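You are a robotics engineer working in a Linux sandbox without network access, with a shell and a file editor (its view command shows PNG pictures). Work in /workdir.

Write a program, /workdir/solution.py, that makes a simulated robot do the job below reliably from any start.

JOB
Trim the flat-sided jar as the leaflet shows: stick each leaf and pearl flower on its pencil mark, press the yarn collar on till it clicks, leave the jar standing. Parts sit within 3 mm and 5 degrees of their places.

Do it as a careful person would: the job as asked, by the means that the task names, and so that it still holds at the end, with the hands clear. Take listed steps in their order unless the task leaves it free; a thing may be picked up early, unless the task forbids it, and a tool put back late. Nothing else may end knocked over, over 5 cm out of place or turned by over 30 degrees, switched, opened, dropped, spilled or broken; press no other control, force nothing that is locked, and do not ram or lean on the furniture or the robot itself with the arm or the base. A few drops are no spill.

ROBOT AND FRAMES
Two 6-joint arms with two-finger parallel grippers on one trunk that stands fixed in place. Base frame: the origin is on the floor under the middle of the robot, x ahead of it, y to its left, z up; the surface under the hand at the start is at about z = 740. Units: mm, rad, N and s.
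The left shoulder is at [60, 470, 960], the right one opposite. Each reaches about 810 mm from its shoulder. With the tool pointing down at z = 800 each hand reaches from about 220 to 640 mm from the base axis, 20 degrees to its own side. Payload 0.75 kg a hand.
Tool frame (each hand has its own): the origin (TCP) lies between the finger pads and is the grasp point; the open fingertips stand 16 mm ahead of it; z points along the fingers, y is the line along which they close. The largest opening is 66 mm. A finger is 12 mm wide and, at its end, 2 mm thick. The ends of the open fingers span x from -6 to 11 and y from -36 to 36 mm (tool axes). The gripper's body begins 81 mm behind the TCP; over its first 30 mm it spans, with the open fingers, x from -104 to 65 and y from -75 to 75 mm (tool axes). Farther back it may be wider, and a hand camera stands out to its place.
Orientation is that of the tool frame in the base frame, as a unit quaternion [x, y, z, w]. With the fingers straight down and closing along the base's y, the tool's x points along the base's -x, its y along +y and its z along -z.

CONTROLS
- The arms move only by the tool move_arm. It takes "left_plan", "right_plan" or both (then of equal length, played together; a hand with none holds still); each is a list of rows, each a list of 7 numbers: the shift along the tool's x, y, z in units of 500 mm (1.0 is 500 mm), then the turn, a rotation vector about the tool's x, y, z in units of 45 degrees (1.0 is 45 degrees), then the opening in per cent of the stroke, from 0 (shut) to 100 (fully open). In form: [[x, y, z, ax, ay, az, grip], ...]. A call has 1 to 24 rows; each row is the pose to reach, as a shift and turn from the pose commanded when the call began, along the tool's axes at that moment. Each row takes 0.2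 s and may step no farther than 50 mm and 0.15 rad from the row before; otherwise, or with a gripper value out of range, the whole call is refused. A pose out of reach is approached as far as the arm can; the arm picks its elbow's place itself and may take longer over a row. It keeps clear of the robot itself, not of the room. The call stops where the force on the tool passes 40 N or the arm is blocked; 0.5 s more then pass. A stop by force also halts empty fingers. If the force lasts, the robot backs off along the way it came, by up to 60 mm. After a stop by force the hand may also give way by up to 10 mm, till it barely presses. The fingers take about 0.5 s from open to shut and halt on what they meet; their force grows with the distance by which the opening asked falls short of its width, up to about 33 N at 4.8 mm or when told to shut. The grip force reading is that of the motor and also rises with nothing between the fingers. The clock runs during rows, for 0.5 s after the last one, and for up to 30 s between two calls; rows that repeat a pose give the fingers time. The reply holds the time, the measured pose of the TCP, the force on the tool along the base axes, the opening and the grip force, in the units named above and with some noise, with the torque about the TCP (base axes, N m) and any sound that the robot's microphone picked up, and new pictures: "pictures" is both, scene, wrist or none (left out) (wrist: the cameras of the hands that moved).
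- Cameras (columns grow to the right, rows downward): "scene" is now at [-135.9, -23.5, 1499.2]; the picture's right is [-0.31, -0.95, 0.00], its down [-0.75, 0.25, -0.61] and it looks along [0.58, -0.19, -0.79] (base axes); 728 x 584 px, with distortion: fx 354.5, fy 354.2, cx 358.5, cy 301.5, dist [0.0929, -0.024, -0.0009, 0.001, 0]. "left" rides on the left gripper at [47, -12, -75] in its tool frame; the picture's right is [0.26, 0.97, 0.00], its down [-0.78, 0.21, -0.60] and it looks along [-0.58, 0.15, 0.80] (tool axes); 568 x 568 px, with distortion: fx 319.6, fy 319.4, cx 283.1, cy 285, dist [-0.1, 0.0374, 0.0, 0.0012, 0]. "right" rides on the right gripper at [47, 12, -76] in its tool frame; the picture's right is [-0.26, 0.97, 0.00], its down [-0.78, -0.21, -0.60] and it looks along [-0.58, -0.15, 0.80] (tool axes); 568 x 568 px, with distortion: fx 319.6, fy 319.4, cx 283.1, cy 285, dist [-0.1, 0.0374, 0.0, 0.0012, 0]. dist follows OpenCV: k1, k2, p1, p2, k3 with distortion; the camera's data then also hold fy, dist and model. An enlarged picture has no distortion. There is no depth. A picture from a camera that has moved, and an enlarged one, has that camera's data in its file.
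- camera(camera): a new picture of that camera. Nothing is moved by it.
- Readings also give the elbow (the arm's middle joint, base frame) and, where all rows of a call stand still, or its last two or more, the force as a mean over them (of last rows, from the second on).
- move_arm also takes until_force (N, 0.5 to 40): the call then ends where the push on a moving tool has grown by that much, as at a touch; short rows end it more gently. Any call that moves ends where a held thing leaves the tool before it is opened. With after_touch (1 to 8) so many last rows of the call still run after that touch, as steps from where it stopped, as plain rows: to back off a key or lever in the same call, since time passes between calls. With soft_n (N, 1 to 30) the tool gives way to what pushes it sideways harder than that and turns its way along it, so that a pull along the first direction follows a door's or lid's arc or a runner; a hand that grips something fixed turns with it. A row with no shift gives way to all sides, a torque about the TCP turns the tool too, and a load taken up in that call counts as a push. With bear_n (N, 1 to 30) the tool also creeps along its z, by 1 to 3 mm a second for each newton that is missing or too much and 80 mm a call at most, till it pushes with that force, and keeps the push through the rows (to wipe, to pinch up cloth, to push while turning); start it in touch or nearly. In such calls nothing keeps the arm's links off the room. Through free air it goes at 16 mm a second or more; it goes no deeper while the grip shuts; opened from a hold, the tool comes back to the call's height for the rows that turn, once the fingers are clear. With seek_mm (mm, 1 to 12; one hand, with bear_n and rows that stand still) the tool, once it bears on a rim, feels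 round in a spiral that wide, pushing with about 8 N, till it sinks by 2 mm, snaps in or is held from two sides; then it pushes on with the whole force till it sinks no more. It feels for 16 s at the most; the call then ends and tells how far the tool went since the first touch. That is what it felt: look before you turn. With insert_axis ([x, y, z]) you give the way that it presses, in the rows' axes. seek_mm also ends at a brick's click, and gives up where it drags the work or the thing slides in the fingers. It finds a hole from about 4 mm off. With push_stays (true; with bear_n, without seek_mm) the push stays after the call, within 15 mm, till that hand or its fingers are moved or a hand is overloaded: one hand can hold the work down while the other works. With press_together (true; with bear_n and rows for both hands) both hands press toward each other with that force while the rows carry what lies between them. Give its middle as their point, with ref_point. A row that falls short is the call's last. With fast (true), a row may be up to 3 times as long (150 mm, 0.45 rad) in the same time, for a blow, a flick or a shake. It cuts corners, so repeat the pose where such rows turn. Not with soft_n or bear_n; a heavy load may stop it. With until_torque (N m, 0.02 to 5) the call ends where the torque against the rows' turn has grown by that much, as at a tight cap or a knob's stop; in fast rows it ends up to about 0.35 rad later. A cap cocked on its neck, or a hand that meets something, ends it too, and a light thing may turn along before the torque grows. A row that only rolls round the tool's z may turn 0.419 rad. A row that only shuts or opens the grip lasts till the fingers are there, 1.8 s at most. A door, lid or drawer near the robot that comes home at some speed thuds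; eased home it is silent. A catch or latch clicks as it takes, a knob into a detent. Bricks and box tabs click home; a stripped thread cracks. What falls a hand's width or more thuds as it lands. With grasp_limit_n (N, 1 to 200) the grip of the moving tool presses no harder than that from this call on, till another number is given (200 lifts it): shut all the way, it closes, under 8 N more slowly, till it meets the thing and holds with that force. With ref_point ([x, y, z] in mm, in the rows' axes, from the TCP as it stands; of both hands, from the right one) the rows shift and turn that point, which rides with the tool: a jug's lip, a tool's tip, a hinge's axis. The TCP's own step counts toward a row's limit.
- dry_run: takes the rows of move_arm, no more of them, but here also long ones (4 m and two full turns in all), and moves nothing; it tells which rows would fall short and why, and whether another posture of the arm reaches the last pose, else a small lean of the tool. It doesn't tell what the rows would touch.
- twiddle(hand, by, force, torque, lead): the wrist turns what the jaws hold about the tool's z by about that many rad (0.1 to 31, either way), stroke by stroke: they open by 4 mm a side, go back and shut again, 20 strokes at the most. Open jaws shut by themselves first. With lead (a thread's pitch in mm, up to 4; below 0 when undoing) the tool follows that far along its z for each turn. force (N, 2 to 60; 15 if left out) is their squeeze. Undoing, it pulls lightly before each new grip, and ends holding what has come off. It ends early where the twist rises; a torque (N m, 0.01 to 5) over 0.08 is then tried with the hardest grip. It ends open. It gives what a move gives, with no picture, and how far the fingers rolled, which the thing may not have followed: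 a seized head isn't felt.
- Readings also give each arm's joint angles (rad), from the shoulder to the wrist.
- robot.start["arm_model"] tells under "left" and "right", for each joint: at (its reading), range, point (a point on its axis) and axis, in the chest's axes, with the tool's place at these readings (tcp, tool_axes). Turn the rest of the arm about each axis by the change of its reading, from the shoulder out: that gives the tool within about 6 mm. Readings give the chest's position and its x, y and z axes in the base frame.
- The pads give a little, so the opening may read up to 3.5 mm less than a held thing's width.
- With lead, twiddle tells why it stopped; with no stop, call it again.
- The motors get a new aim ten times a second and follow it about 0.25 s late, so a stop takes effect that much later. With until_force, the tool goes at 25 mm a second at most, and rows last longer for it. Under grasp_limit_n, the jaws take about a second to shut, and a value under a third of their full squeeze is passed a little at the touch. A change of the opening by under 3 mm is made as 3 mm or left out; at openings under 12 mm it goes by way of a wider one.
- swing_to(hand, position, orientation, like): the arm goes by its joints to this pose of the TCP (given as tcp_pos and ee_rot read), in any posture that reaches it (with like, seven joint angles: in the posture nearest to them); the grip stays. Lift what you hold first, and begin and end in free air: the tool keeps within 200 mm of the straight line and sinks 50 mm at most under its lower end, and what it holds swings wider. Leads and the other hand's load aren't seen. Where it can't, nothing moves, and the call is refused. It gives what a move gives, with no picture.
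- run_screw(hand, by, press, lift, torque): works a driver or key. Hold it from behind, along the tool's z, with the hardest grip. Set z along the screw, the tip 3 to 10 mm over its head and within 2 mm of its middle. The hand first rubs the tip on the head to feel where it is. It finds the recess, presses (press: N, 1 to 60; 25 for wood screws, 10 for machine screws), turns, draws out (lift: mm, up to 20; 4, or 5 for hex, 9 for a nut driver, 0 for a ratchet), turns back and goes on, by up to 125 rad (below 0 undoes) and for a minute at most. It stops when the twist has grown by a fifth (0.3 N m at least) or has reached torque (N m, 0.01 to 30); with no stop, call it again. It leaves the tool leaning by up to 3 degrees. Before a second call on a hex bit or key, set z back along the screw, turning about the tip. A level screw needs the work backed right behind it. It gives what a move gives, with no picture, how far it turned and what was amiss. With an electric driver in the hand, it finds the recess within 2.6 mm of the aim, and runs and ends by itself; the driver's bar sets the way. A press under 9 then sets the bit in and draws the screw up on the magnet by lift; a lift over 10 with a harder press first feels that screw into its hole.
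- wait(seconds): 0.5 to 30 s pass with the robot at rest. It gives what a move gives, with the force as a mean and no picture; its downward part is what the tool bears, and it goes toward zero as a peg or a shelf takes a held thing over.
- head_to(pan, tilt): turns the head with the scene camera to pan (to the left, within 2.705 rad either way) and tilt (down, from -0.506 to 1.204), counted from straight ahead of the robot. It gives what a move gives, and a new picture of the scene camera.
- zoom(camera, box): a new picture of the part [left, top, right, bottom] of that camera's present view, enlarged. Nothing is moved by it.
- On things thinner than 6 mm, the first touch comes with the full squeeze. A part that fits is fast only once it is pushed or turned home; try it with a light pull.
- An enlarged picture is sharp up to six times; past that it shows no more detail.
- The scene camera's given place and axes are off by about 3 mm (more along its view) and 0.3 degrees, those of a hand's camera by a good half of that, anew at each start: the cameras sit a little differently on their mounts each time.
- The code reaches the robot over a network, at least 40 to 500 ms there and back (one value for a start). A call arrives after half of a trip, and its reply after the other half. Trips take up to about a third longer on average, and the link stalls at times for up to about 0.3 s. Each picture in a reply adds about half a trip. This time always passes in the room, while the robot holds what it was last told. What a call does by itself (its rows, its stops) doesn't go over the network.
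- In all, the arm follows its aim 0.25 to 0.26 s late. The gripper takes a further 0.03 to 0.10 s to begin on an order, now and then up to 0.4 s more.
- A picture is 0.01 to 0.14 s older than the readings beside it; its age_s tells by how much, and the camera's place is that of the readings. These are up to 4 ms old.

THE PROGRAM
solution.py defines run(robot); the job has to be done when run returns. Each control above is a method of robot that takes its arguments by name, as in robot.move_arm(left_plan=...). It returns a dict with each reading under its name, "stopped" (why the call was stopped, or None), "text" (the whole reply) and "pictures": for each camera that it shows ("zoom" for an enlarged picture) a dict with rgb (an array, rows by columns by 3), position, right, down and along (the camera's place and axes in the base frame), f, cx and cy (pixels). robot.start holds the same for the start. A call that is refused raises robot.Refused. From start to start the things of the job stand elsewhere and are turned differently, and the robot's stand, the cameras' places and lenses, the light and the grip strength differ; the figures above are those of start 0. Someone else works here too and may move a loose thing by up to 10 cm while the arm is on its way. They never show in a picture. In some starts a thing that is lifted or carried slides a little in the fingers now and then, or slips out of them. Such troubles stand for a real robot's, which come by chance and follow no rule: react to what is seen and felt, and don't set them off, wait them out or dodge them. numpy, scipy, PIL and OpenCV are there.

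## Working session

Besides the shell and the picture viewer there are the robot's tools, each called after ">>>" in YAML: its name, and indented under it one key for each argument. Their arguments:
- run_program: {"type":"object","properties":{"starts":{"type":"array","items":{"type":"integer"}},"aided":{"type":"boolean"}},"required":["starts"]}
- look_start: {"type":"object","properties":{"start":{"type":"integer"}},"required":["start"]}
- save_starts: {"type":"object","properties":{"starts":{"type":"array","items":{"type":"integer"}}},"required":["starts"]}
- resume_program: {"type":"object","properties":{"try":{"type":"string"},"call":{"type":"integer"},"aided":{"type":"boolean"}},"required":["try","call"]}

Start 0 reads:
clock: 0.0
left_tcp_pos: [338.5, 99.2, 1001.8]
left_ee_rot: [0.001, 1.0, 0.006, -0.005]
left_ft_force: [-0.2, 0.5, -0.6]
left_ft_torque: [0.02, -0.01, -0.03]
left_grip_width: 66.1
left_grip_force: 0.1
left_joint angles: [0.927, 0.384, 0.0, 1.236, 0.002, 1.539, 0.923]
left_elbow: [160.1, 336.1, 1215.9]
right_tcp_pos: [288.2, -205.1, 1113.3]
right_ee_rot: [-0.002, 1.0, -0.006, -0.004]
right_ft_force: [-0.2, 0.0, -0.7]
right_ft_torque: [0.01, -0.07, 0.0]
right_grip_width: 66.1
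right_grip_force: 0.1
right_joint angles: [0.86, -0.007, 0.0, 1.401, 0.0, 1.763, 0.855]
right_elbow: [98.1, -427.0, 1259.9]
chest position: [0.0, -0.1, 959.9]
chest axes: [[1.0, 0.0004, 0.0], [-0.0004, 1.0, 0.0], [0.0, 0.0, 1.0]]
head pan, tilt: [-0.318, 0.911]
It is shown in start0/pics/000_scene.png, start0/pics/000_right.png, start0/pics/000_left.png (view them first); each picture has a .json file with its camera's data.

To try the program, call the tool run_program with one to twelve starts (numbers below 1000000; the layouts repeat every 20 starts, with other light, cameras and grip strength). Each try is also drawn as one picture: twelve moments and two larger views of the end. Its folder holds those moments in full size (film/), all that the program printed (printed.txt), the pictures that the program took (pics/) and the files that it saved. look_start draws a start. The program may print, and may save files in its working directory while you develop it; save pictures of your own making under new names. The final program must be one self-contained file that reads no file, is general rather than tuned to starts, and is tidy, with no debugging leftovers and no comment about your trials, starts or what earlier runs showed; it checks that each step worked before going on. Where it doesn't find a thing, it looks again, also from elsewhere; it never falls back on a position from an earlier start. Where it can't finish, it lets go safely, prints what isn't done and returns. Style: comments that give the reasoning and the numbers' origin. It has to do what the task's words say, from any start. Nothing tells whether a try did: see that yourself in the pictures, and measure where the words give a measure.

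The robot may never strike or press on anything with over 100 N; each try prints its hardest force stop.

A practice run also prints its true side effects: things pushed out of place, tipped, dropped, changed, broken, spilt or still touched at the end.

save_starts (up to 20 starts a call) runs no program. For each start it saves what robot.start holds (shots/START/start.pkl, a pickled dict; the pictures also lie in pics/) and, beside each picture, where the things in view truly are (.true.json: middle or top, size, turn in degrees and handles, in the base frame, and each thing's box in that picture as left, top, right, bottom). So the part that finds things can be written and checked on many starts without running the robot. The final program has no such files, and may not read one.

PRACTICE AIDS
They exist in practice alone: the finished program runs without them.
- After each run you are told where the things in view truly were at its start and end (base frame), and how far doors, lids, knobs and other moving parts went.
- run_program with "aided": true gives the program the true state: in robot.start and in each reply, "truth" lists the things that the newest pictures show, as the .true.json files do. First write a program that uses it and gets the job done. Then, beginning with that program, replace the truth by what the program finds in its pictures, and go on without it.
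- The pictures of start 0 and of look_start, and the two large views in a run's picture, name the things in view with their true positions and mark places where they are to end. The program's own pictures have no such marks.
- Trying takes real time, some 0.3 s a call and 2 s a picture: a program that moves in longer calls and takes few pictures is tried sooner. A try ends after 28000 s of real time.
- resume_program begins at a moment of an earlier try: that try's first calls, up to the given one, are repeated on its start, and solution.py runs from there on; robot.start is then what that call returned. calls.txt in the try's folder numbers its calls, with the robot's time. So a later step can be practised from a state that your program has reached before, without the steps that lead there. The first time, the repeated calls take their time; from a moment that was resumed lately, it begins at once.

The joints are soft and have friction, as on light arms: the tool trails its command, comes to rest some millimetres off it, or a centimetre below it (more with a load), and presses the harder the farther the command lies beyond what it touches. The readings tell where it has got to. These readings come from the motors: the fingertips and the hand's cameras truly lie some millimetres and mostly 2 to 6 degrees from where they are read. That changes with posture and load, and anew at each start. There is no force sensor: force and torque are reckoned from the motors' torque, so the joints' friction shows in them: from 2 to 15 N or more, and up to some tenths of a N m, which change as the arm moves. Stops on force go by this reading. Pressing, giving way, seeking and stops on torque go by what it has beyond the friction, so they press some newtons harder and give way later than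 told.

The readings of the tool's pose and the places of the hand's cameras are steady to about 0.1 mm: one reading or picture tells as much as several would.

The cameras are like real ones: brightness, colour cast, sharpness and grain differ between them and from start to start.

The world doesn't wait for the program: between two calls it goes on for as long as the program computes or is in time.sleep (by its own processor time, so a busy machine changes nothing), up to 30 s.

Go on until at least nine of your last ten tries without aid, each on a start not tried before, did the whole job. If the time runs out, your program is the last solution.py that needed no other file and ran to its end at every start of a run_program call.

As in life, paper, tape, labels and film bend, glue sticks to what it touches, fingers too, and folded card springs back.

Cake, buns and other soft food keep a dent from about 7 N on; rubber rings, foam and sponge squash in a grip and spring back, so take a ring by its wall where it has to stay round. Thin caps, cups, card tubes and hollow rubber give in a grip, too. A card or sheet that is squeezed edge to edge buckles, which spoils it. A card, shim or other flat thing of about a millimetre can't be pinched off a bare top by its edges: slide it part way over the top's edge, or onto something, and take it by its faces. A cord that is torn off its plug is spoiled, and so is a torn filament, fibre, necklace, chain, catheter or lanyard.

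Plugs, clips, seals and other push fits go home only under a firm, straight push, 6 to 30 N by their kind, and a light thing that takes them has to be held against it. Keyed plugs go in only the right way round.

```bash
cd /workdir; ls -laR . | head -50; for f in start0/pics/*.json; do echo $f; cat $f; echo; done; nproc; free -g; python3 -V
```

```text
.:
total 16
drwxr-xr-x  4 agent agent 4096 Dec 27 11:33 .
drwxr-xr-x 22 root  root  4096 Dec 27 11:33 ..
drwxr-xr-x  2 agent agent 4096 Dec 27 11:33 pics
drwxr-xr-x  3 agent agent 4096 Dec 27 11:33 start0

./pics:
total 8
drwxr-xr-x 2 agent agent 4096 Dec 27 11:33 .
drwxr-xr-x 4 agent agent 4096 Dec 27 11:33 ..

./start0:
total 12
drwxr-xr-x 3 agent agent 4096 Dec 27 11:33 .
drwxr-xr-x 4 agent agent 4096 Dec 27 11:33 ..
drwxr-xr-x 2 agent agent 4096 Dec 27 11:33 pics

./start0/pics:
total 1380
drwxr-xr-x 2 agent agent   4096 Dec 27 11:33 .
drwxr-xr-x 3 agent agent   4096 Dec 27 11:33 ..
-rw-r--r-- 1 agent agent    266 Jan  1  1970 000_left.json
-rw-r--r-- 1 agent agent 390148 Jan  1  1970 000_left.png
-rw-r--r-- 1 agent agent    271 Jan  1  1970 000_right.json
-rw-r--r-- 1 agent agent 503870 Jan  1  1970 000_right.png
-rw-r--r-- 1 agent agent    275 Jan  1  1970 000_scene.json
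-rw-r--r-- 1 agent agent 489273 Jan  1  1970 000_scene.png
start0/pics/000_left.json
{"position": [292.8, 86.0, 1076.7], "right": [-0.255, 0.9668, 0.0135], "down": [0.7821, 0.1981, 0.5909], "along": [0.5686, 0.1614, -0.8067], "f": 319.6, "cx": 283.1, "cy": 285.0, "fy": 319.4, "dist": [-0.1, 0.0374, 0.0, 0.0012, 0], "model": "radial", "age_s": 0.026}
start0/pics/000_right.json
{"position": [242.1, -191.8, 1189.0], "right": [0.2504, 0.9681, -0.0147], "down": [0.7827, -0.1934, 0.5914], "along": [0.5697, -0.1597, -0.8062], "f": 319.6, "cx": 283.1, "cy": 285.0, "fy": 319.4, "dist": [-0.1, 0.0374, 0.0, 0.0012, 0], "model": "radial", "age_s": 0.015}
start0/pics/000_scene.json
{"position": [-135.9, -23.5, 1499.2], "right": [-0.3116, -0.9502, 0.0], "down": [-0.7509, 0.2462, -0.6127], "along": [0.5822, -0.1909, -0.7903], "f": 354.5, "cx": 358.5, "cy": 301.5, "fy": 354.2, "dist": [0.0929, -0.024, -0.0009, 0.001, 0], "model": "radial", "age_s": 0.027}
2
               total        used        free      shared  buff/cache   available
Mem:               3           0           3           0           0           3
Swap:              0           0           0
Python 3.13.15
```

View /workdir/start0/pics/000_scene.png

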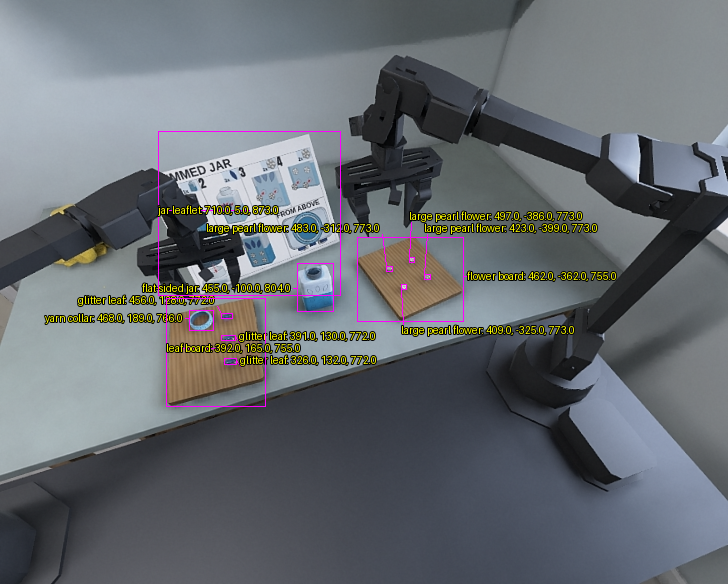

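View /workdir/start0/pics/000_right.png

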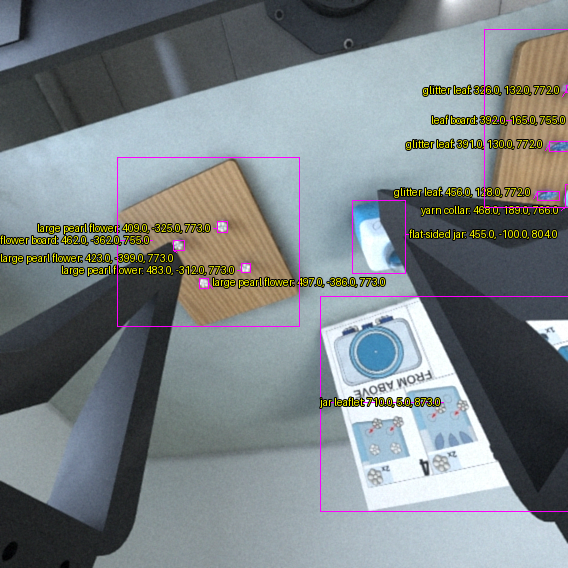

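View /workdir/start0/pics/000_left.png

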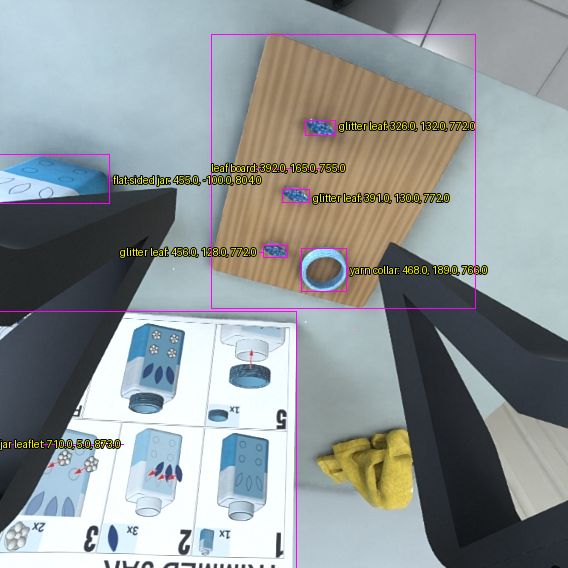

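>>> save_starts:
  starts: [0,1,2,3,4,5,6,7,8,9,10,11,12,13,14,15,16,17,18,19]

```text
shots/0: start.pkl, pics/000_scene.true.json, pics/000_right.true.json, pics/000_left.true.json
shots/1: start.pkl, pics/000_scene.true.json, pics/000_right.true.json, pics/000_left.true.json
shots/2: start.pkl, pics/000_scene.true.json, pics/000_right.true.json, pics/000_left.true.json
shots/3: start.pkl, pics/000_scene.true.json, pics/000_right.true.json, pics/000_left.true.json
shots/4: start.pkl, pics/000_scene.true.json, pics/000_right.true.json, pics/000_left.true.json
shots/5: start.pkl, pics/000_scene.true.json, pics/000_right.true.json, pics/000_left.true.json
shots/6: start.pkl, pics/000_scene.true.json, pics/000_right.true.json, pics/000_left.true.json
shots/7: start.pkl, pics/000_scene.true.json, pics/000_right.true.json, pics/000_left.true.json
shots/8: start.pkl, pics/000_scene.true.json, pics/000_right.true.json, pics/000_left.true.json
shots/9: start.pkl, pics/000_scene.true.json, pics/000_right.true.json, pics/000_left.true.json
shots/10: start.pkl, pics/000_scene.true.json, pics/000_right.true.json, pics/000_left.true.json
shots/11: start.pkl, pics/000_scene.true.json, pics/000_right.true.json, pics/000_left.true.json
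shots/12: start.pkl, pics/000_scene.true.json, pics/000_right.true.json, pics/000_left.true.json
shots/13: start.pkl, pics/000_scene.true.json, pics/000_right.true.json, pics/000_left.true.json
shots/14: start.pkl, pics/000_scene.true.json, pics/000_right.true.json, pics/000_left.true.json
shots/15: start.pkl, pics/000_scene.true.json, pics/000_right.true.json, pics/000_left.true.json
shots/16: start.pkl, pics/000_scene.true.json, pics/000_right.true.json, pics/000_left.true.json
shots/17: start.pkl, pics/000_scene.true.json, pics/000_right.true.json, pics/000_left.true.json
shots/18: start.pkl, pics/000_scene.true.json, pics/000_right.true.json, pics/000_left.true.json
shots/19: start.pkl, pics/000_scene.true.json, pics/000_right.true.json, pics/000_left.true.json
```

```bash
cd /workdir; ls shots/0 shots/0/pics; cat shots/0/pics/000_scene.true.json; python3 -c "
import pickle, pprint
s=pickle.load(open('shots/0/start.pkl','rb'))
for k,v in s.items():
    if k=='pictures':
        for c,p in v.items(): print(c,{a:(b if a!='rgb' else b.shape) for a,b in p.items()})
    else:
        print(k, ':'); pprint.pprint(v, width=200)
"; pip list 2>/dev/null
```

```text
shots/0:
pics
start.pkl

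shots/0/pics:
000_left.json
000_left.png
000_left.true.json
000_right.json
000_right.png
000_right.true.json
000_scene.json
000_scene.png
000_scene.true.json
{"time_s": 0.0, "things": [{"name": "flat-sided jar", "centre": [455.0, -100.0, 804.0], "size": [76.0, 50.0, 129.0], "yaw": -90.0, "tilt": 0, "foot_top_z": [740.0, 869.0], "box": [297, 263, 333, 311]}, {"name": "glitter leaf", "centre": [326.0, 132.0, 772.0], "size": [28.0, 11.0, 4.0], "yaw": -92.0, "tilt": 0, "foot_top_z": [770.0, 774.0], "box": [224, 358, 236, 364]}, {"name": "glitter leaf", "centre": [391.0, 130.0, 772.0], "size": [28.0, 11.0, 4.0], "yaw": -92.0, "tilt": 0, "foot_top_z": [770.0, 774.0], "box": [221, 335, 235, 340]}, {"name": "glitter leaf", "centre": [456.0, 128.0, 772.0], "size": [28.0, 11.0, 4.0], "yaw": -92.0, "tilt": 0, "foot_top_z": [770.0, 774.0], "box": [221, 313, 232, 318]}, {"name": "large pearl flower", "centre": [409.0, -325.0, 773.0], "size": [16.0, 15.0, 6.0], "yaw": -80.0, "tilt": 0, "foot_top_z": [770.0, 776.0], "box": [401, 284, 406, 289]}, {"name": "large pearl flower", "centre": [423.0, -399.0, 773.0], "size": [16.0, 15.0, 6.0], "yaw": -63.0, "tilt": 0, "foot_top_z": [770.0, 776.0], "box": [424, 274, 430, 279]}, {"name": "large pearl flower", "centre": [483.0, -312.0, 773.0], "size": [16.0, 15.0, 6.0], "yaw": -46.0, "tilt": 0, "foot_top_z": [770.0, 776.0], "box": [386, 266, 392, 271]}, {"name": "large pearl flower", "centre": [497.0, -386.0, 773.0], "size": [16.0, 15.0, 6.0], "yaw": -29.0, "tilt": 0, "foot_top_z": [770.0, 776.0], "box": [409, 257, 414, 262]}, {"name": "yarn collar", "centre": [468.0, 189.0, 766.0], "size": [51.0, 51.0, 16.0], "yaw": -77.0, "tilt": 0, "foot_top_z": [758.0, 773.0], "box": [189, 310, 213, 330]}, {"name": "leaf board", "centre": [392.0, 165.0, 755.0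], "size": [200.0, 240.0, 30.0], "yaw": -92.0, "tilt": 0, "foot_top_z": [740.0, 770.0], "box": [166, 298, 265, 406]}, {"name": "jar leaflet", "centre": [710.0, 5.0, 873.0], "size": [420.0, 193.0, 265.0], "yaw": -78.0, "tilt": 0, "foot_top_z": [740.0, 1005.0], "box": [158, 131, 340, 295]}, {"name": "flower board", "centre": [462.0, -362.0, 755.0], "size": [200.0, 240.0, 30.0], "yaw": -80.0, "tilt": 0, "foot_top_z": [740.0, 770.0], "box": [357, 237, 463, 321]}]}stopped :
None
text :
('clock: 0.0\n'
 'left_tcp_pos: [338.5, 99.2, 1001.8]\n'
 'left_ee_rot: [0.001, 1.0, 0.006, -0.005]\n'
 'left_ft_force: [-0.2, 0.5, -0.6]\n'
 'left_ft_torque: [0.02, -0.01, -0.03]\n'
 'left_grip_width: 66.1\n'
 'left_grip_force: 0.1\n'
 'left_joint angles: [0.927, 0.384, 0.0, 1.236, 0.002, 1.539, 0.923]\n'
 'left_elbow: [160.1, 336.1, 1215.9]\n'
 'right_tcp_pos: [288.2, -205.1, 1113.3]\n'
 'right_ee_rot: [-0.002, 1.0, -0.006, -0.004]\n'
 'right_ft_force: [-0.2, 0.0, -0.7]\n'
 'right_ft_torque: [0.01, -0.07, 0.0]\n'
 'right_grip_width: 66.1\n'
 'right_grip_force: 0.1\n'
 'right_joint angles: [0.86, -0.007, 0.0, 1.401, 0.0, 1.763, 0.855]\n'
 'right_elbow: [98.1, -427.0, 1259.9]\n'
 'chest position: [0.0, -0.1, 959.9]\n'
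 'chest axes: [[1.0, 0.0004, 0.0], [-0.0004, 1.0, 0.0], [0.0, 0.0, 1.0]]\n'
 'head pan, tilt: [-0.318, 0.911]')
clock :
0.0
left_tcp_pos :
[338.5, 99.2, 1001.8]
left_ee_rot :
[0.001, 1.0, 0.006, -0.005]
left_ft_force :
[-0.2, 0.5, -0.6]
left_ft_torque :
[0.02, -0.01, -0.03]
left_grip_width :
66.1
left_grip_force :
0.1
left_joint angles :
[0.927, 0.384, 0.0, 1.236, 0.002, 1.539, 0.923]
left_elbow :
[160.1, 336.1, 1215.9]
right_tcp_pos :
[288.2, -205.1, 1113.3]
right_ee_rot :
[-0.002, 1.0, -0.006, -0.004]
right_ft_force :
[-0.2, 0.0, -0.7]
right_ft_torque :
[0.01, -0.07, 0.0]
right_grip_width :
66.1
right_grip_force :
0.1
right_joint angles :
[0.86, -0.007, 0.0, 1.401, 0.0, 1.763, 0.855]
right_elbow :
[98.1, -427.0, 1259.9]
chest position :
[0.0, -0.1, 959.9]
chest axes :
[[1.0, 0.0004, 0.0], [-0.0004, 1.0, 0.0], [0.0, 0.0, 1.0]]
head pan, tilt :
[-0.318, 0.911]
scene {'position': array([-135.9,  -23.5, 1499.2]), 'right': array([-0.3116, -0.9502,  0.    ]), 'down': array([-0.7509,  0.2462, -0.6127]), 'along': array([ 0.5822, -0.1909, -0.7903]), 'f': 354.5, 'cx': 358.5, 'cy': 301.5, 'fy': 354.2, 'dist': array([ 0.0929, -0.024 , -0.0009,  0.001 ,  0.    ]), 'model': 'radial', 'age_s': 0.027, 'rgb': (584, 728, 3)}
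right {'position': array([ 242.1, -191.8, 1189. ]), 'right': array([ 0.2504,  0.9681, -0.0147]), 'down': array([ 0.7827, -0.1934,  0.5914]), 'along': array([ 0.5697, -0.1597, -0.8062]), 'f': 319.6, 'cx': 283.1, 'cy': 285.0, 'fy': 319.4, 'dist': array([-0.1   ,  0.0374,  0.    ,  0.0012,  0.    ]), 'model': 'radial', 'age_s': 0.015, 'rgb': (568, 568, 3)}
left {'position': array([ 292.8,   86. , 1076.7]), 'right': array([-0.255 ,  0.9668,  0.0135]), 'down': array([0.7821, 0.1981, 0.5909]), 'along': array([ 0.5686,  0.1614, -0.8067]), 'f': 319.6, 'cx': 283.1, 'cy': 285.0, 'fy': 319.4, 'dist': array([-0.1   ,  0.0374,  0.    ,  0.0012,  0.    ]), 'model': 'radial', 'age_s': 0.026, 'rgb': (568, 568, 3)}
arm_model :
{'left': {'at': [0.9266, 0.38327, 0.0, 1.23534, 0.00157, 1.53921, 0.92293],
          'axis': [[0.0, 0.0, -1.0], [0.7996, 0.6006, 0.0], [0.0, 0.0, 0.0], [0.7996, 0.6006, 0.0], [-0.5999, 0.7986, 0.0479], [0.7995, 0.6006, -0.0015], [0.011, -0.0122, 0.9999]],
          'point': [[60.0, 470.0, -48.1], [60.0, 470.0, 0.0], [60.0, 470.0, 0.0], [160.6, 336.1, 256.0], [280.5, 176.4, 246.4], [340.5, 96.5, 241.6], [339.4, 97.8, 136.9]],
          'range': [[-3.05433, 3.05433], [-1.81514, 1.22173], [0.0, 0.0], [0.03491, 3.10669], [-3.05433, 3.05433], [-1.8326, 2.19911], [-3.05433, 3.05433]],
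          'slides': [False, False, False, False, False, False, False],
          'tcp': [338.4, 99.0, 41.9],
          'tool_axes': [[-0.9999, 0.0027, 0.0102], [0.0028, 0.9999, 0.0121], [-0.0102, 0.0122, -0.9999]]},
 'right': {'at': [0.85992, -0.0075, 0.0, 1.40185, 0.0, 1.76261, 0.85539],
           'axis': [[0.0, 0.0, 1.0], [-0.7578, 0.6524, 0.0], [0.0, 0.0, 0.0], [-0.7578, 0.6524, 0.0], [0.6423, 0.7461, 0.1754], [-0.7579, 0.6524, 0.0], [-0.0102, -0.0117, -0.9999]],
           'point': [[60.0, -470.0, -48.0], [60.0, -470.0, 0.0], [60.0, -470.0, 0.0], [97.4, -426.6, 300.4], [225.9, -277.3, 335.5], [290.1, -202.7, 353.1], [289.0, -204.0, 248.3]],
           'range': [[-3.05433, 3.05433], [-1.81514, 1.22173], [0.0, 0.0], [0.03491, 3.10669], [-3.05433, 3.05433], [-1.8326, 2.19911], [-3.05433, 3.05433]],
           'slides': [False, False, False, False, False, False, False],
           'tcp': [288.1, -205.1, 153.3],
           'tool_axes': [[-0.9999, -0.0038, 0.0094], [-0.0039, 0.9999, -0.0117], [-0.0094, -0.0117, -0.9999]]}}
```

```bash
cd /workdir; python3 -c "
import json,pickle
for i in range(20):
    t=json.load(open(f'shots/{i}/pics/000_scene.true.json'))
    s=pickle.load(open(f'shots/{i}/start.pkl','rb'))
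    print('---',i, s['left_tcp_pos'], s['right_tcp_pos'], s['head pan, tilt'], s['chest position'], s['pictures']['scene']['position'])
    for x in t['things']:
        print('   ',x['name'],x['centre'],x['size'],x['yaw'],x['tilt'],x['foot_top_z'])
" > starts.txt; head -120 starts.txt; python3 -c "
import numpy, scipy, cv2, PIL; print(numpy.__version__, scipy.__version__, cv2.__version__, PIL.__version__)"; python3 -c "import matplotlib"; python3 -c "import mujoco"
```

```text
--- 0 [338.5, 99.2, 1001.8] [288.2, -205.1, 1113.3] [-0.318, 0.911] [0.0, -0.1, 959.9] [-135.9  -23.5 1499.2]
    flat-sided jar [455.0, -100.0, 804.0] [76.0, 50.0, 129.0] -90.0 0 [740.0, 869.0]
    glitter leaf [326.0, 132.0, 772.0] [28.0, 11.0, 4.0] -92.0 0 [770.0, 774.0]
    glitter leaf [391.0, 130.0, 772.0] [28.0, 11.0, 4.0] -92.0 0 [770.0, 774.0]
    glitter leaf [456.0, 128.0, 772.0] [28.0, 11.0, 4.0] -92.0 0 [770.0, 774.0]
    large pearl flower [409.0, -325.0, 773.0] [16.0, 15.0, 6.0] -80.0 0 [770.0, 776.0]
    large pearl flower [423.0, -399.0, 773.0] [16.0, 15.0, 6.0] -63.0 0 [770.0, 776.0]
    large pearl flower [483.0, -312.0, 773.0] [16.0, 15.0, 6.0] -46.0 0 [770.0, 776.0]
    large pearl flower [497.0, -386.0, 773.0] [16.0, 15.0, 6.0] -29.0 0 [770.0, 776.0]
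    yarn collar [468.0, 189.0, 766.0] [51.0, 51.0, 16.0] -77.0 0 [758.0, 773.0]
    leaf board [392.0, 165.0, 755.0] [200.0, 240.0, 30.0] -92.0 0 [740.0, 770.0]
    jar leaflet [710.0, 5.0, 873.0] [420.0, 193.0, 265.0] -78.0 0 [740.0, 1005.0]
    flower board [462.0, -362.0, 755.0] [200.0, 240.0, 30.0] -80.0 0 [740.0, 770.0]
--- 1 [287.1, 29.6, 1064.4] [359.6, -212.8, 1060.8] [-0.017, 1.045] [0.0, -0.0, 960.0] [-1.4020e+02 -1.3000e+00  1.4897e+03]
    flat-sided jar [455.0, -100.0, 804.0] [76.0, 50.0, 129.0] -90.0 0 [740.0, 869.0]
    glitter leaf [330.0, 141.0, 772.0] [28.0, 11.0, 4.0] -86.0 0 [770.0, 774.0]
    glitter leaf [395.0, 146.0, 772.0] [28.0, 11.0, 4.0] -86.0 0 [770.0, 774.0]
    glitter leaf [460.0, 150.0, 772.0] [28.0, 11.0, 4.0] -86.0 0 [770.0, 774.0]
    large pearl flower [344.0, -278.0, 773.0] [16.0, 15.0, 6.0] -87.0 0 [770.0, 776.0]
    large pearl flower [348.0, -353.0, 773.0] [16.0, 15.0, 6.0] -70.0 0 [770.0, 776.0]
    large pearl flower [419.0, -273.0, 773.0] [16.0, 15.0, 6.0] -53.0 0 [770.0, 776.0]
    large pearl flower [423.0, -348.0, 773.0] [16.0, 15.0, 6.0] -36.0 0 [770.0, 776.0]
    yarn collar [271.0, 103.0, 762.0] [51.0, 51.0, 16.0] -8.0 41 [737.0, 787.0]
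    flower board [391.0, -320.0, 755.0] [200.0, 240.0, 30.0] -87.0 0 [740.0, 770.0]
    leaf board [393.0, 181.0, 755.0] [200.0, 240.0, 30.0] -86.0 0 [740.0, 770.0]
    jar leaflet [702.0, -119.0, 873.0] [420.0, 193.0, 265.0] -86.0 0 [740.0, 1005.0]
--- 2 [321.7, 146.2, 1059.4] [326.0, -135.1, 1002.6] [-0.093, 1.018] [0.1, 0.0, 960.0] [-138.8   -6.4 1491.6]
    flat-sided jar [505.0, -50.0, 804.0] [76.0, 50.0, 129.0] -90.0 0 [740.0, 869.0]
    glitter leaf [401.0, 195.0, 772.0] [28.0, 11.0, 4.0] -79.0 0 [770.0, 774.0]
    glitter leaf [465.0, 208.0, 772.0] [28.0, 11.0, 4.0] -79.0 0 [770.0, 774.0]
    glitter leaf [529.0, 220.0, 772.0] [28.0, 11.0, 4.0] -79.0 0 [770.0, 774.0]
    large pearl flower [426.0, -208.0, 773.0] [16.0, 15.0, 6.0] -101.0 0 [770.0, 776.0]
    large pearl flower [413.0, -282.0, 773.0] [16.0, 15.0, 6.0] -84.0 0 [770.0, 776.0]
    large pearl flower [500.0, -222.0, 773.0] [16.0, 15.0, 6.0] -67.0 0 [770.0, 776.0]
    large pearl flower [486.0, -295.0, 773.0] [16.0, 15.0, 6.0] -50.0 0 [770.0, 776.0]
    yarn collar [343.0, 281.0, 766.0] [51.0, 51.0, 16.0] -163.0 0 [758.0, 773.0]
    flower board [462.0, -260.0, 755.0] [200.0, 240.0, 30.0] -101.0 0 [740.0, 770.0]
    leaf board [458.0, 242.0, 755.0] [200.0, 240.0, 30.0] -79.0 0 [740.0, 770.0]
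--- 3 [336.4, 104.2, 1033.3] [260.4, -125.0, 1072.3] [-0.047, 0.972] [-0.1, 0.1, 960.2] [-135.8   -3.3 1494.7]
    flat-sided jar [505.0, -50.0, 804.0] [76.0, 50.0, 129.0] -90.0 0 [740.0, 869.0]
    glitter leaf [387.0, 212.0, 772.0] [28.0, 11.0, 4.0] -89.0 0 [770.0, 774.0]
    glitter leaf [452.0, 214.0, 772.0] [28.0, 11.0, 4.0] -89.0 0 [770.0, 774.0]
    glitter leaf [517.0, 215.0, 772.0] [28.0, 11.0, 4.0] -89.0 0 [770.0, 774.0]
    large pearl flower [430.0, -302.0, 773.0] [16.0, 15.0, 6.0] -74.0 0 [770.0, 776.0]
    large pearl flower [502.0, -282.0, 773.0] [16.0, 15.0, 6.0] -40.0 0 [770.0, 776.0]
    large pearl flower [522.0, -354.0, 773.0] [16.0, 15.0, 6.0] -23.0 0 [770.0, 776.0]
    yarn collar [515.0, 284.0, 766.0] [51.0, 51.0, 16.0] 114.0 0 [758.0, 773.0]
    leaf board [451.0, 249.0, 755.0] [200.0, 240.0, 30.0] -89.0 0 [740.0, 770.0]
    flower board [485.0, -333.0, 755.0] [200.0, 240.0, 30.0] -74.0 0 [740.0, 770.0]
--- 4 [326.2, 134.8, 1002.6] [316.4, -157.7, 1084.7] [0.024, 0.918] [-0.2, 0.1, 960.1] [-132.5    1.9 1498.7]
    flat-sided jar [505.0, -50.0, 804.0] [76.0, 50.0, 129.0] -90.0 0 [740.0, 869.0]
    glitter leaf [396.0, 196.0, 772.0] [28.0, 11.0, 4.0] -98.0 0 [770.0, 774.0]
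    glitter leaf [461.0, 188.0, 772.0] [28.0, 11.0, 4.0] -98.0 0 [770.0, 774.0]
    glitter leaf [525.0, 179.0, 772.0] [28.0, 11.0, 4.0] -98.0 0 [770.0, 774.0]
    large pearl flower [461.0, -256.0, 773.0] [16.0, 15.0, 6.0] -88.0 0 [770.0, 776.0]
    large pearl flower [536.0, -254.0, 773.0] [16.0, 15.0, 6.0] -54.0 0 [770.0, 776.0]
    large pearl flower [539.0, -328.0, 773.0] [16.0, 15.0, 6.0] -37.0 0 [770.0, 776.0]
    yarn collar [555.0, 254.0, 766.0] [51.0, 51.0, 16.0] 118.0 0 [758.0, 773.0]
    leaf board [466.0, 222.0, 755.0] [200.0, 240.0, 30.0] -98.0 0 [740.0, 770.0]
    flower board [508.0, -299.0, 755.0] [200.0, 240.0, 30.0] -88.0 0 [740.0, 770.0]
--- 5 [346.9, 62.1, 1000.9] [330.4, -256.4, 1110.1] [-0.248, 0.988] [0.1, -0.2, 960.0] [-138.8  -17.4 1493.6]
    flat-sided jar [505.0, -150.0, 804.0] [76.0, 50.0, 129.0] -90.0 0 [740.0, 869.0]
    glitter leaf [391.0, 131.0, 772.0] [28.0, 11.0, 4.0] -106.0 0 [770.0, 774.0]
    glitter leaf [453.0, 113.0, 772.0] [28.0, 11.0, 4.0] -106.0 0 [770.0, 774.0]
    glitter leaf [516.0, 95.0, 772.0] [28.0, 11.0, 4.0] -106.0 0 [770.0, 774.0]
    large pearl flower [440.0, -368.0, 773.0] [16.0, 15.0, 6.0] -91.0 0 [770.0, 776.0]
    large pearl flower [438.0, -443.0, 773.0] [16.0, 15.0, 6.0] -74.0 0 [770.0, 776.0]
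    large pearl flower [515.0, -370.0, 773.0] [16.0, 15.0, 6.0] -57.0 0 [770.0, 776.0]
    large pearl flower [513.0, -445.0, 773.0] [16.0, 15.0, 6.0] -40.0 0 [770.0, 776.0]
    yarn collar [534.0, 222.0, 766.0] [51.0, 51.0, 16.0] -15.0 0 [758.0, 773.0]
    leaf board [463.0, 147.0, 755.0] [200.0, 240.0, 30.0] -106.0 0 [740.0, 770.0]
    flower board [484.0, -414.0, 755.0] [200.0, 240.0, 30.0] -91.0 0 [740.0, 770.0]
--- 6 [324.0, 263.9, 1120.7] [274.5, -89.2, 1068.6] [0.227, 0.719] [-0.1, -0.1, 960.0] [-125.    18.9 1514.6]
    flat-sided jar [455.0, 50.0, 804.0] [76.0, 50.0, 129.0] -90.0 0 [740.0, 869.0]
    glitter leaf [342.0, 307.0, 772.0] [28.0, 11.0, 4.0] -77.0 0 [770.0, 774.0]
    glitter leaf [405.0, 322.0, 772.0] [28.0, 11.0, 4.0] -77.0 0 [770.0, 774.0]
    glitter leaf [468.0, 336.0, 772.0] [28.0, 11.0, 4.0] -77.0 0 [770.0, 774.0]
    large pearl flower [389.0, -188.0, 773.0] [16.0, 15.0, 6.0] -88.0 0 [770.0, 776.0]
    large pearl flower [391.0, -263.0, 773.0] [16.0, 15.0, 6.0] -71.0 0 [770.0, 776.0]
    large pearl flower [464.0, -185.0, 773.0] [16.0, 15.0, 6.0] -54.0 0 [770.0, 776.0]
    large pearl flower [466.0, -260.0, 773.0] [16.0, 15.0, 6.0] -37.0 0 [770.0, 776.0]
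    yarn collar [444.0, 439.0, 766.0] [51.0, 51.0, 16.0] -30.0 0 [758.0, 773.0]
    flower board [435.0, -231.0, 755.0] [200.0, 240.0, 30.0] -88.0 0 [740.0, 770.0]
    leaf board [397.0, 356.0, 755.0] [200.0, 240.0, 30.0] -77.0 0 [740.0, 770.0]
--- 7 [337.3, 101.9, 1001.6] [352.1, -224.1, 1029.6] [-0.257, 0.852] [0.0, -0.1, 959.9] [-131.4  -19.9 1503.8]
    flat-sided jar [455.0, -100.0, 804.0] [76.0, 50.0, 129.0] -90.0 0 [740.0, 869.0]
    glitter leaf [349.0, 137.0, 772.0] [28.0, 11.0, 4.0] -86.0 0 [770.0, 774.0]
    glitter leaf [414.0, 141.0, 772.0] [28.0, 11.0, 4.0] -86.0 0 [770.0, 774.0]
    glitter leaf [478.0, 145.0, 772.0] [28.0, 11.0, 4.0] -86.0 0 [770.0, 774.0]
    large pearl flower [337.0, -269.0, 773.0] [16.0, 15.0, 6.0] -92.0 0 [770.0, 776.0]
    large pearl flower [334.0, -344.0, 773.0] [16.0, 15.0, 6.0] -75.0 0 [770.0, 776.0]
    large pearl flower [412.0, -272.0, 773.0] [16.0, 15.0, 6.0] -58.0 0 [770.0, 776.0]
    large pearl flower [409.0, -347.0, 773.0] [16.0, 15.0, 6.0] -41.0 0 [770.0, 776.0]
    yarn collar [514.0, 232.0, 766.0] [51.0, 51.0, 16.0] -16.0 0 [758.0, 773.0]
    leaf board [411.0, 176.0, 755.0] [200.0, 240.0, 30.0] -86.0 0 [740.0, 770.0]
    flower board [380.0, -316.0, 755.0] [200.0, 240.0, 30.0] -92.0 0 [740.0, 770.0]
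    jar leaflet [703.0, -12.0, 873.0] [420.0, 193.0, 265.0] -86.0 0 [740.0, 1005.0]
--- 8 [274.5, 89.4, 1067.8] [341.9, -239.0, 1085.8] [-0.279, 0.922] [0.1, 0.0, 960.1] [-135.5  -20.5 1498.4]
    flat-sided jar [455.0, -100.0, 804.0] [76.0, 50.0, 129.0] -90.0 0 [740.0, 869.0]
    glitter leaf [335.0, 149.0, 772.0] [28.0, 11.0, 4.0] -95.0 0 [770.0, 774.0]
    glitter leaf [400.0, 144.0, 772.0] [28.0, 11.0, 4.0] -95.0 0 [770.0, 774.0]
    glitter leaf [465.0, 139.0, 772.0] [28.0, 11.0, 4.0] -95.0 0 [770.0, 774.0]
    large pearl flower [414.0, -283.0, 773.0] [16.0, 15.0, 6.0] -104.0 0 [770.0, 776.0]
    large pearl flower [396.0, -356.0, 773.0] [16.0, 15.0, 6.0] -87.0 0 [770.0, 776.0]
    large pearl flower [487.0, -300.0, 773.0] [16.0, 15.0, 6.0] -70.0 0 [770.0, 776.0]
    large pearl flower [469.0, -373.0, 773.0] [16.0, 15.0, 6.0] -53.0 0 [770.0, 776.0]
    yarn collar [499.0, 256.0, 766.0] [51.0, 51.0, 16.0] 70.0 0 [758.0, 773.0]
    leaf board [403.0, 179.0, 755.0] [200.0, 240.0, 30.0] -95.0 0 [740.0, 770.0]
    flower board [447.0, -337.0, 755.0] [200.0, 240.0, 30.0] -104.0 0 [740.0, 770.0]
--- 9 [314.7, 160.6, 1032.3] [327.8, -130.0, 1047.0] [-0.127, 0.757] [-0.0, -0.0, 959.9] [-125.2  -10.5 1511.3]
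    flat-sided jar [505.0, -50.0, 804.0] [76.0, 50.0, 129.0] -90.0 0 [740.0, 869.0]
    glitter leaf [405.0, 202.0, 772.0] [28.0, 11.0, 4.0] -91.0 0 [770.0, 774.0]
    glitter leaf [470.0, 201.0, 772.0] [28.0, 11.0, 4.0] -91.0 0 [770.0, 774.0]
    glitter leaf [535.0, 200.0, 772.0] [28.0, 11.0, 4.0] -91.0 0 [770.0, 774.0]
    large pearl flower [476.0, -230.0, 773.0] [16.0, 15.0, 6.0] -92.0 0 [770.0, 776.0]
    large pearl flower [474.0, -305.0, 773.0] [16.0, 15.0, 6.0] -75.0 0 [770.0, 776.0]
    large pearl flower [551.0, -232.0, 773.0] [16.0, 15.0, 6.0] -58.0 0 [770.0, 776.0]
    large pearl flower [549.0, -307.0, 773.0] [16.0, 15.0, 6.0] -41.0 0 [770.0, 776.0]
    yarn collar [480.0, 315.0, 766.0] [51.0, 51.0, 16.0] 156.0 0 [758.0, 773.0]
    leaf board [470.0, 236.0, 755.0] [200.0, 240.0, 30.0] -91.0 0 [740.0, 770.0]
2.3.5 1.16.1 4.12.0 12.3.0Traceback (most recent call last):
  File "<string>", line 1, in <module>
    import matplotlib
ModuleNotFoundError: No module named 'matplotlib'
```

```bash
cd /workdir; python3 -c "
import cv2, numpy as np
ims=[cv2.imread(f'shots/{i}/pics/000_scene.png')[60:480,100:620] for i in range(20)]
for k in range(2):
  rows=[np.hstack(ims[k*9+r*3:k*9+r*3+3]) for r in range(3)]
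  cv2.imwrite(f'pics/m{k}.png',np.vstack(rows))
"
```

```text
(no output)
```

```bash
cd /workdir; grep -E "^---|jar \[|collar|leaflet" starts.txt | tail -n +35; awk '{print $1,$2,$3}' starts.txt | grep -v "^---" | sed 's/\[.*//' | sort | uniq -c
```

```text
    flat-sided jar [505.0, -50.0, 804.0] [76.0, 50.0, 129.0] -90.0 0 [740.0, 869.0]
    yarn collar [355.0, 277.0, 766.0] [51.0, 51.0, 16.0] -14.0 0 [758.0, 773.0]
--- 11 [364.4, 204.0, 1049.1] [322.6, -143.8, 1034.5] [0.145, 0.742] [-0.0, -0.1, 960.0] [-124.6   12.1 1512.6]
    flat-sided jar [455.0, 0.0, 804.0] [76.0, 50.0, 129.0] -90.0 0 [740.0, 869.0]
    yarn collar [548.0, 283.0, 763.0] [51.0, 51.0, 16.0] -104.0 44 [737.0, 789.0]
    jar leaflet [691.0, -101.0, 873.0] [420.0, 193.0, 265.0] -91.0 0 [740.0, 1005.0]
--- 12 [326.1, 136.3, 1056.7] [333.4, -113.2, 1002.8] [0.086, 1.009] [-0.1, -0.3, 960.0] [-138.1    5.9 1492.2]
    flat-sided jar [448.0, -44.0, 804.0] [76.0, 50.0, 129.0] 5.0 0 [740.0, 869.0]
    yarn collar [564.0, 392.0, 762.0] [51.0, 51.0, 16.0] 78.0 37 [739.0, 784.0]
--- 13 [327.7, 131.6, 1002.1] [377.0, -176.7, 1001.8] [0.143, 0.883] [-0.1, 0.1, 960.1] [-131.4   10.9 1501.3]
    flat-sided jar [455.0, -100.0, 804.0] [76.0, 50.0, 129.0] -90.0 0 [740.0, 869.0]
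    yarn collar [498.0, 273.0, 766.0] [51.0, 51.0, 16.0] -56.0 0 [758.0, 773.0]
    jar leaflet [721.0, -97.0, 873.0] [420.0, 193.0, 265.0] -87.0 0 [740.0, 1005.0]
--- 14 [350.1, 40.1, 1025.0] [344.0, -235.6, 1027.4] [-0.14, 0.878] [-0.1, 0.1, 960.0] [-131.   -10.7 1501.8]
    flat-sided jar [455.0, -150.0, 804.0] [76.0, 50.0, 129.0] -90.0 0 [740.0, 869.0]
    yarn collar [502.0, 232.0, 763.0] [51.0, 51.0, 16.0] -117.0 44 [736.0, 789.0]
    jar leaflet [734.0, -135.0, 873.0] [420.0, 193.0, 265.0] -81.0 0 [740.0, 1005.0]
--- 15 [265.6, 114.3, 1072.6] [325.0, -136.7, 1002.9] [-0.038, 0.684] [-0.1, 0.1, 959.8] [-121.5   -3.4 1517.5]
    flat-sided jar [505.0, -50.0, 804.0] [76.0, 50.0, 129.0] -90.0 0 [740.0, 869.0]
    yarn collar [543.0, 324.0, 766.0] [51.0, 51.0, 16.0] -68.0 0 [758.0, 773.0]
--- 16 [271.6, 98.7, 1082.7] [311.7, -166.6, 1080.6] [0.086, 1.063] [-0.1, 0.1, 960.0] [-141.7    5.6 1488.5]
    flat-sided jar [427.0, -96.0, 804.0] [76.0, 50.0, 129.0] -3.0 0 [740.0, 869.0]
    yarn collar [510.0, 353.0, 766.0] [51.0, 51.0, 16.0] -63.0 0 [758.0, 773.0]
--- 17 [316.0, 157.9, 1042.0] [273.8, -91.3, 1078.0] [0.04, 0.974] [-0.1, -0.1, 959.9] [-135.8    2.7 1494.6]
    flat-sided jar [505.0, -50.0, 804.0] [76.0, 50.0, 129.0] -90.0 0 [740.0, 869.0]
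    yarn collar [587.0, 329.0, 762.0] [51.0, 51.0, 16.0] 20.0 38 [734.0, 790.0]
--- 18 [264.3, 117.0, 1073.7] [299.5, -187.0, 1127.5] [-0.049, 0.948] [-0.0, -0.0, 959.9] [-134.2   -3.5 1496.6]
    flat-sided jar [455.0, -50.0, 804.0] [76.0, 50.0, 129.0] -90.0 0 [740.0, 869.0]
    yarn collar [448.0, 282.0, 766.0] [51.0, 51.0, 16.0] 121.0 0 [758.0, 773.0]
--- 19 [349.8, 39.1, 1001.0] [429.0, -325.5, 1024.0] [-0.182, 0.909] [-0.1, 0.1, 960.0] [-133.2  -13.4 1499.4]
    flat-sided jar [405.0, -150.0, 804.0] [76.0, 50.0, 129.0] -90.0 0 [740.0, 869.0]
    yarn collar [446.0, 201.0, 766.0] [51.0, 51.0, 16.0] -75.0 0 [758.0, 773.0]
    jar leaflet [677.0, -158.0, 873.0] [420.0, 193.0, 265.0] -90.0 0 [740.0, 1005.0]
     20 flat-sided jar 
     20 flower board 
     60 glitter leaf 
      7 jar leaflet 
     73 large pearl flower
     20 leaf board 
     20 yarn collar 
```

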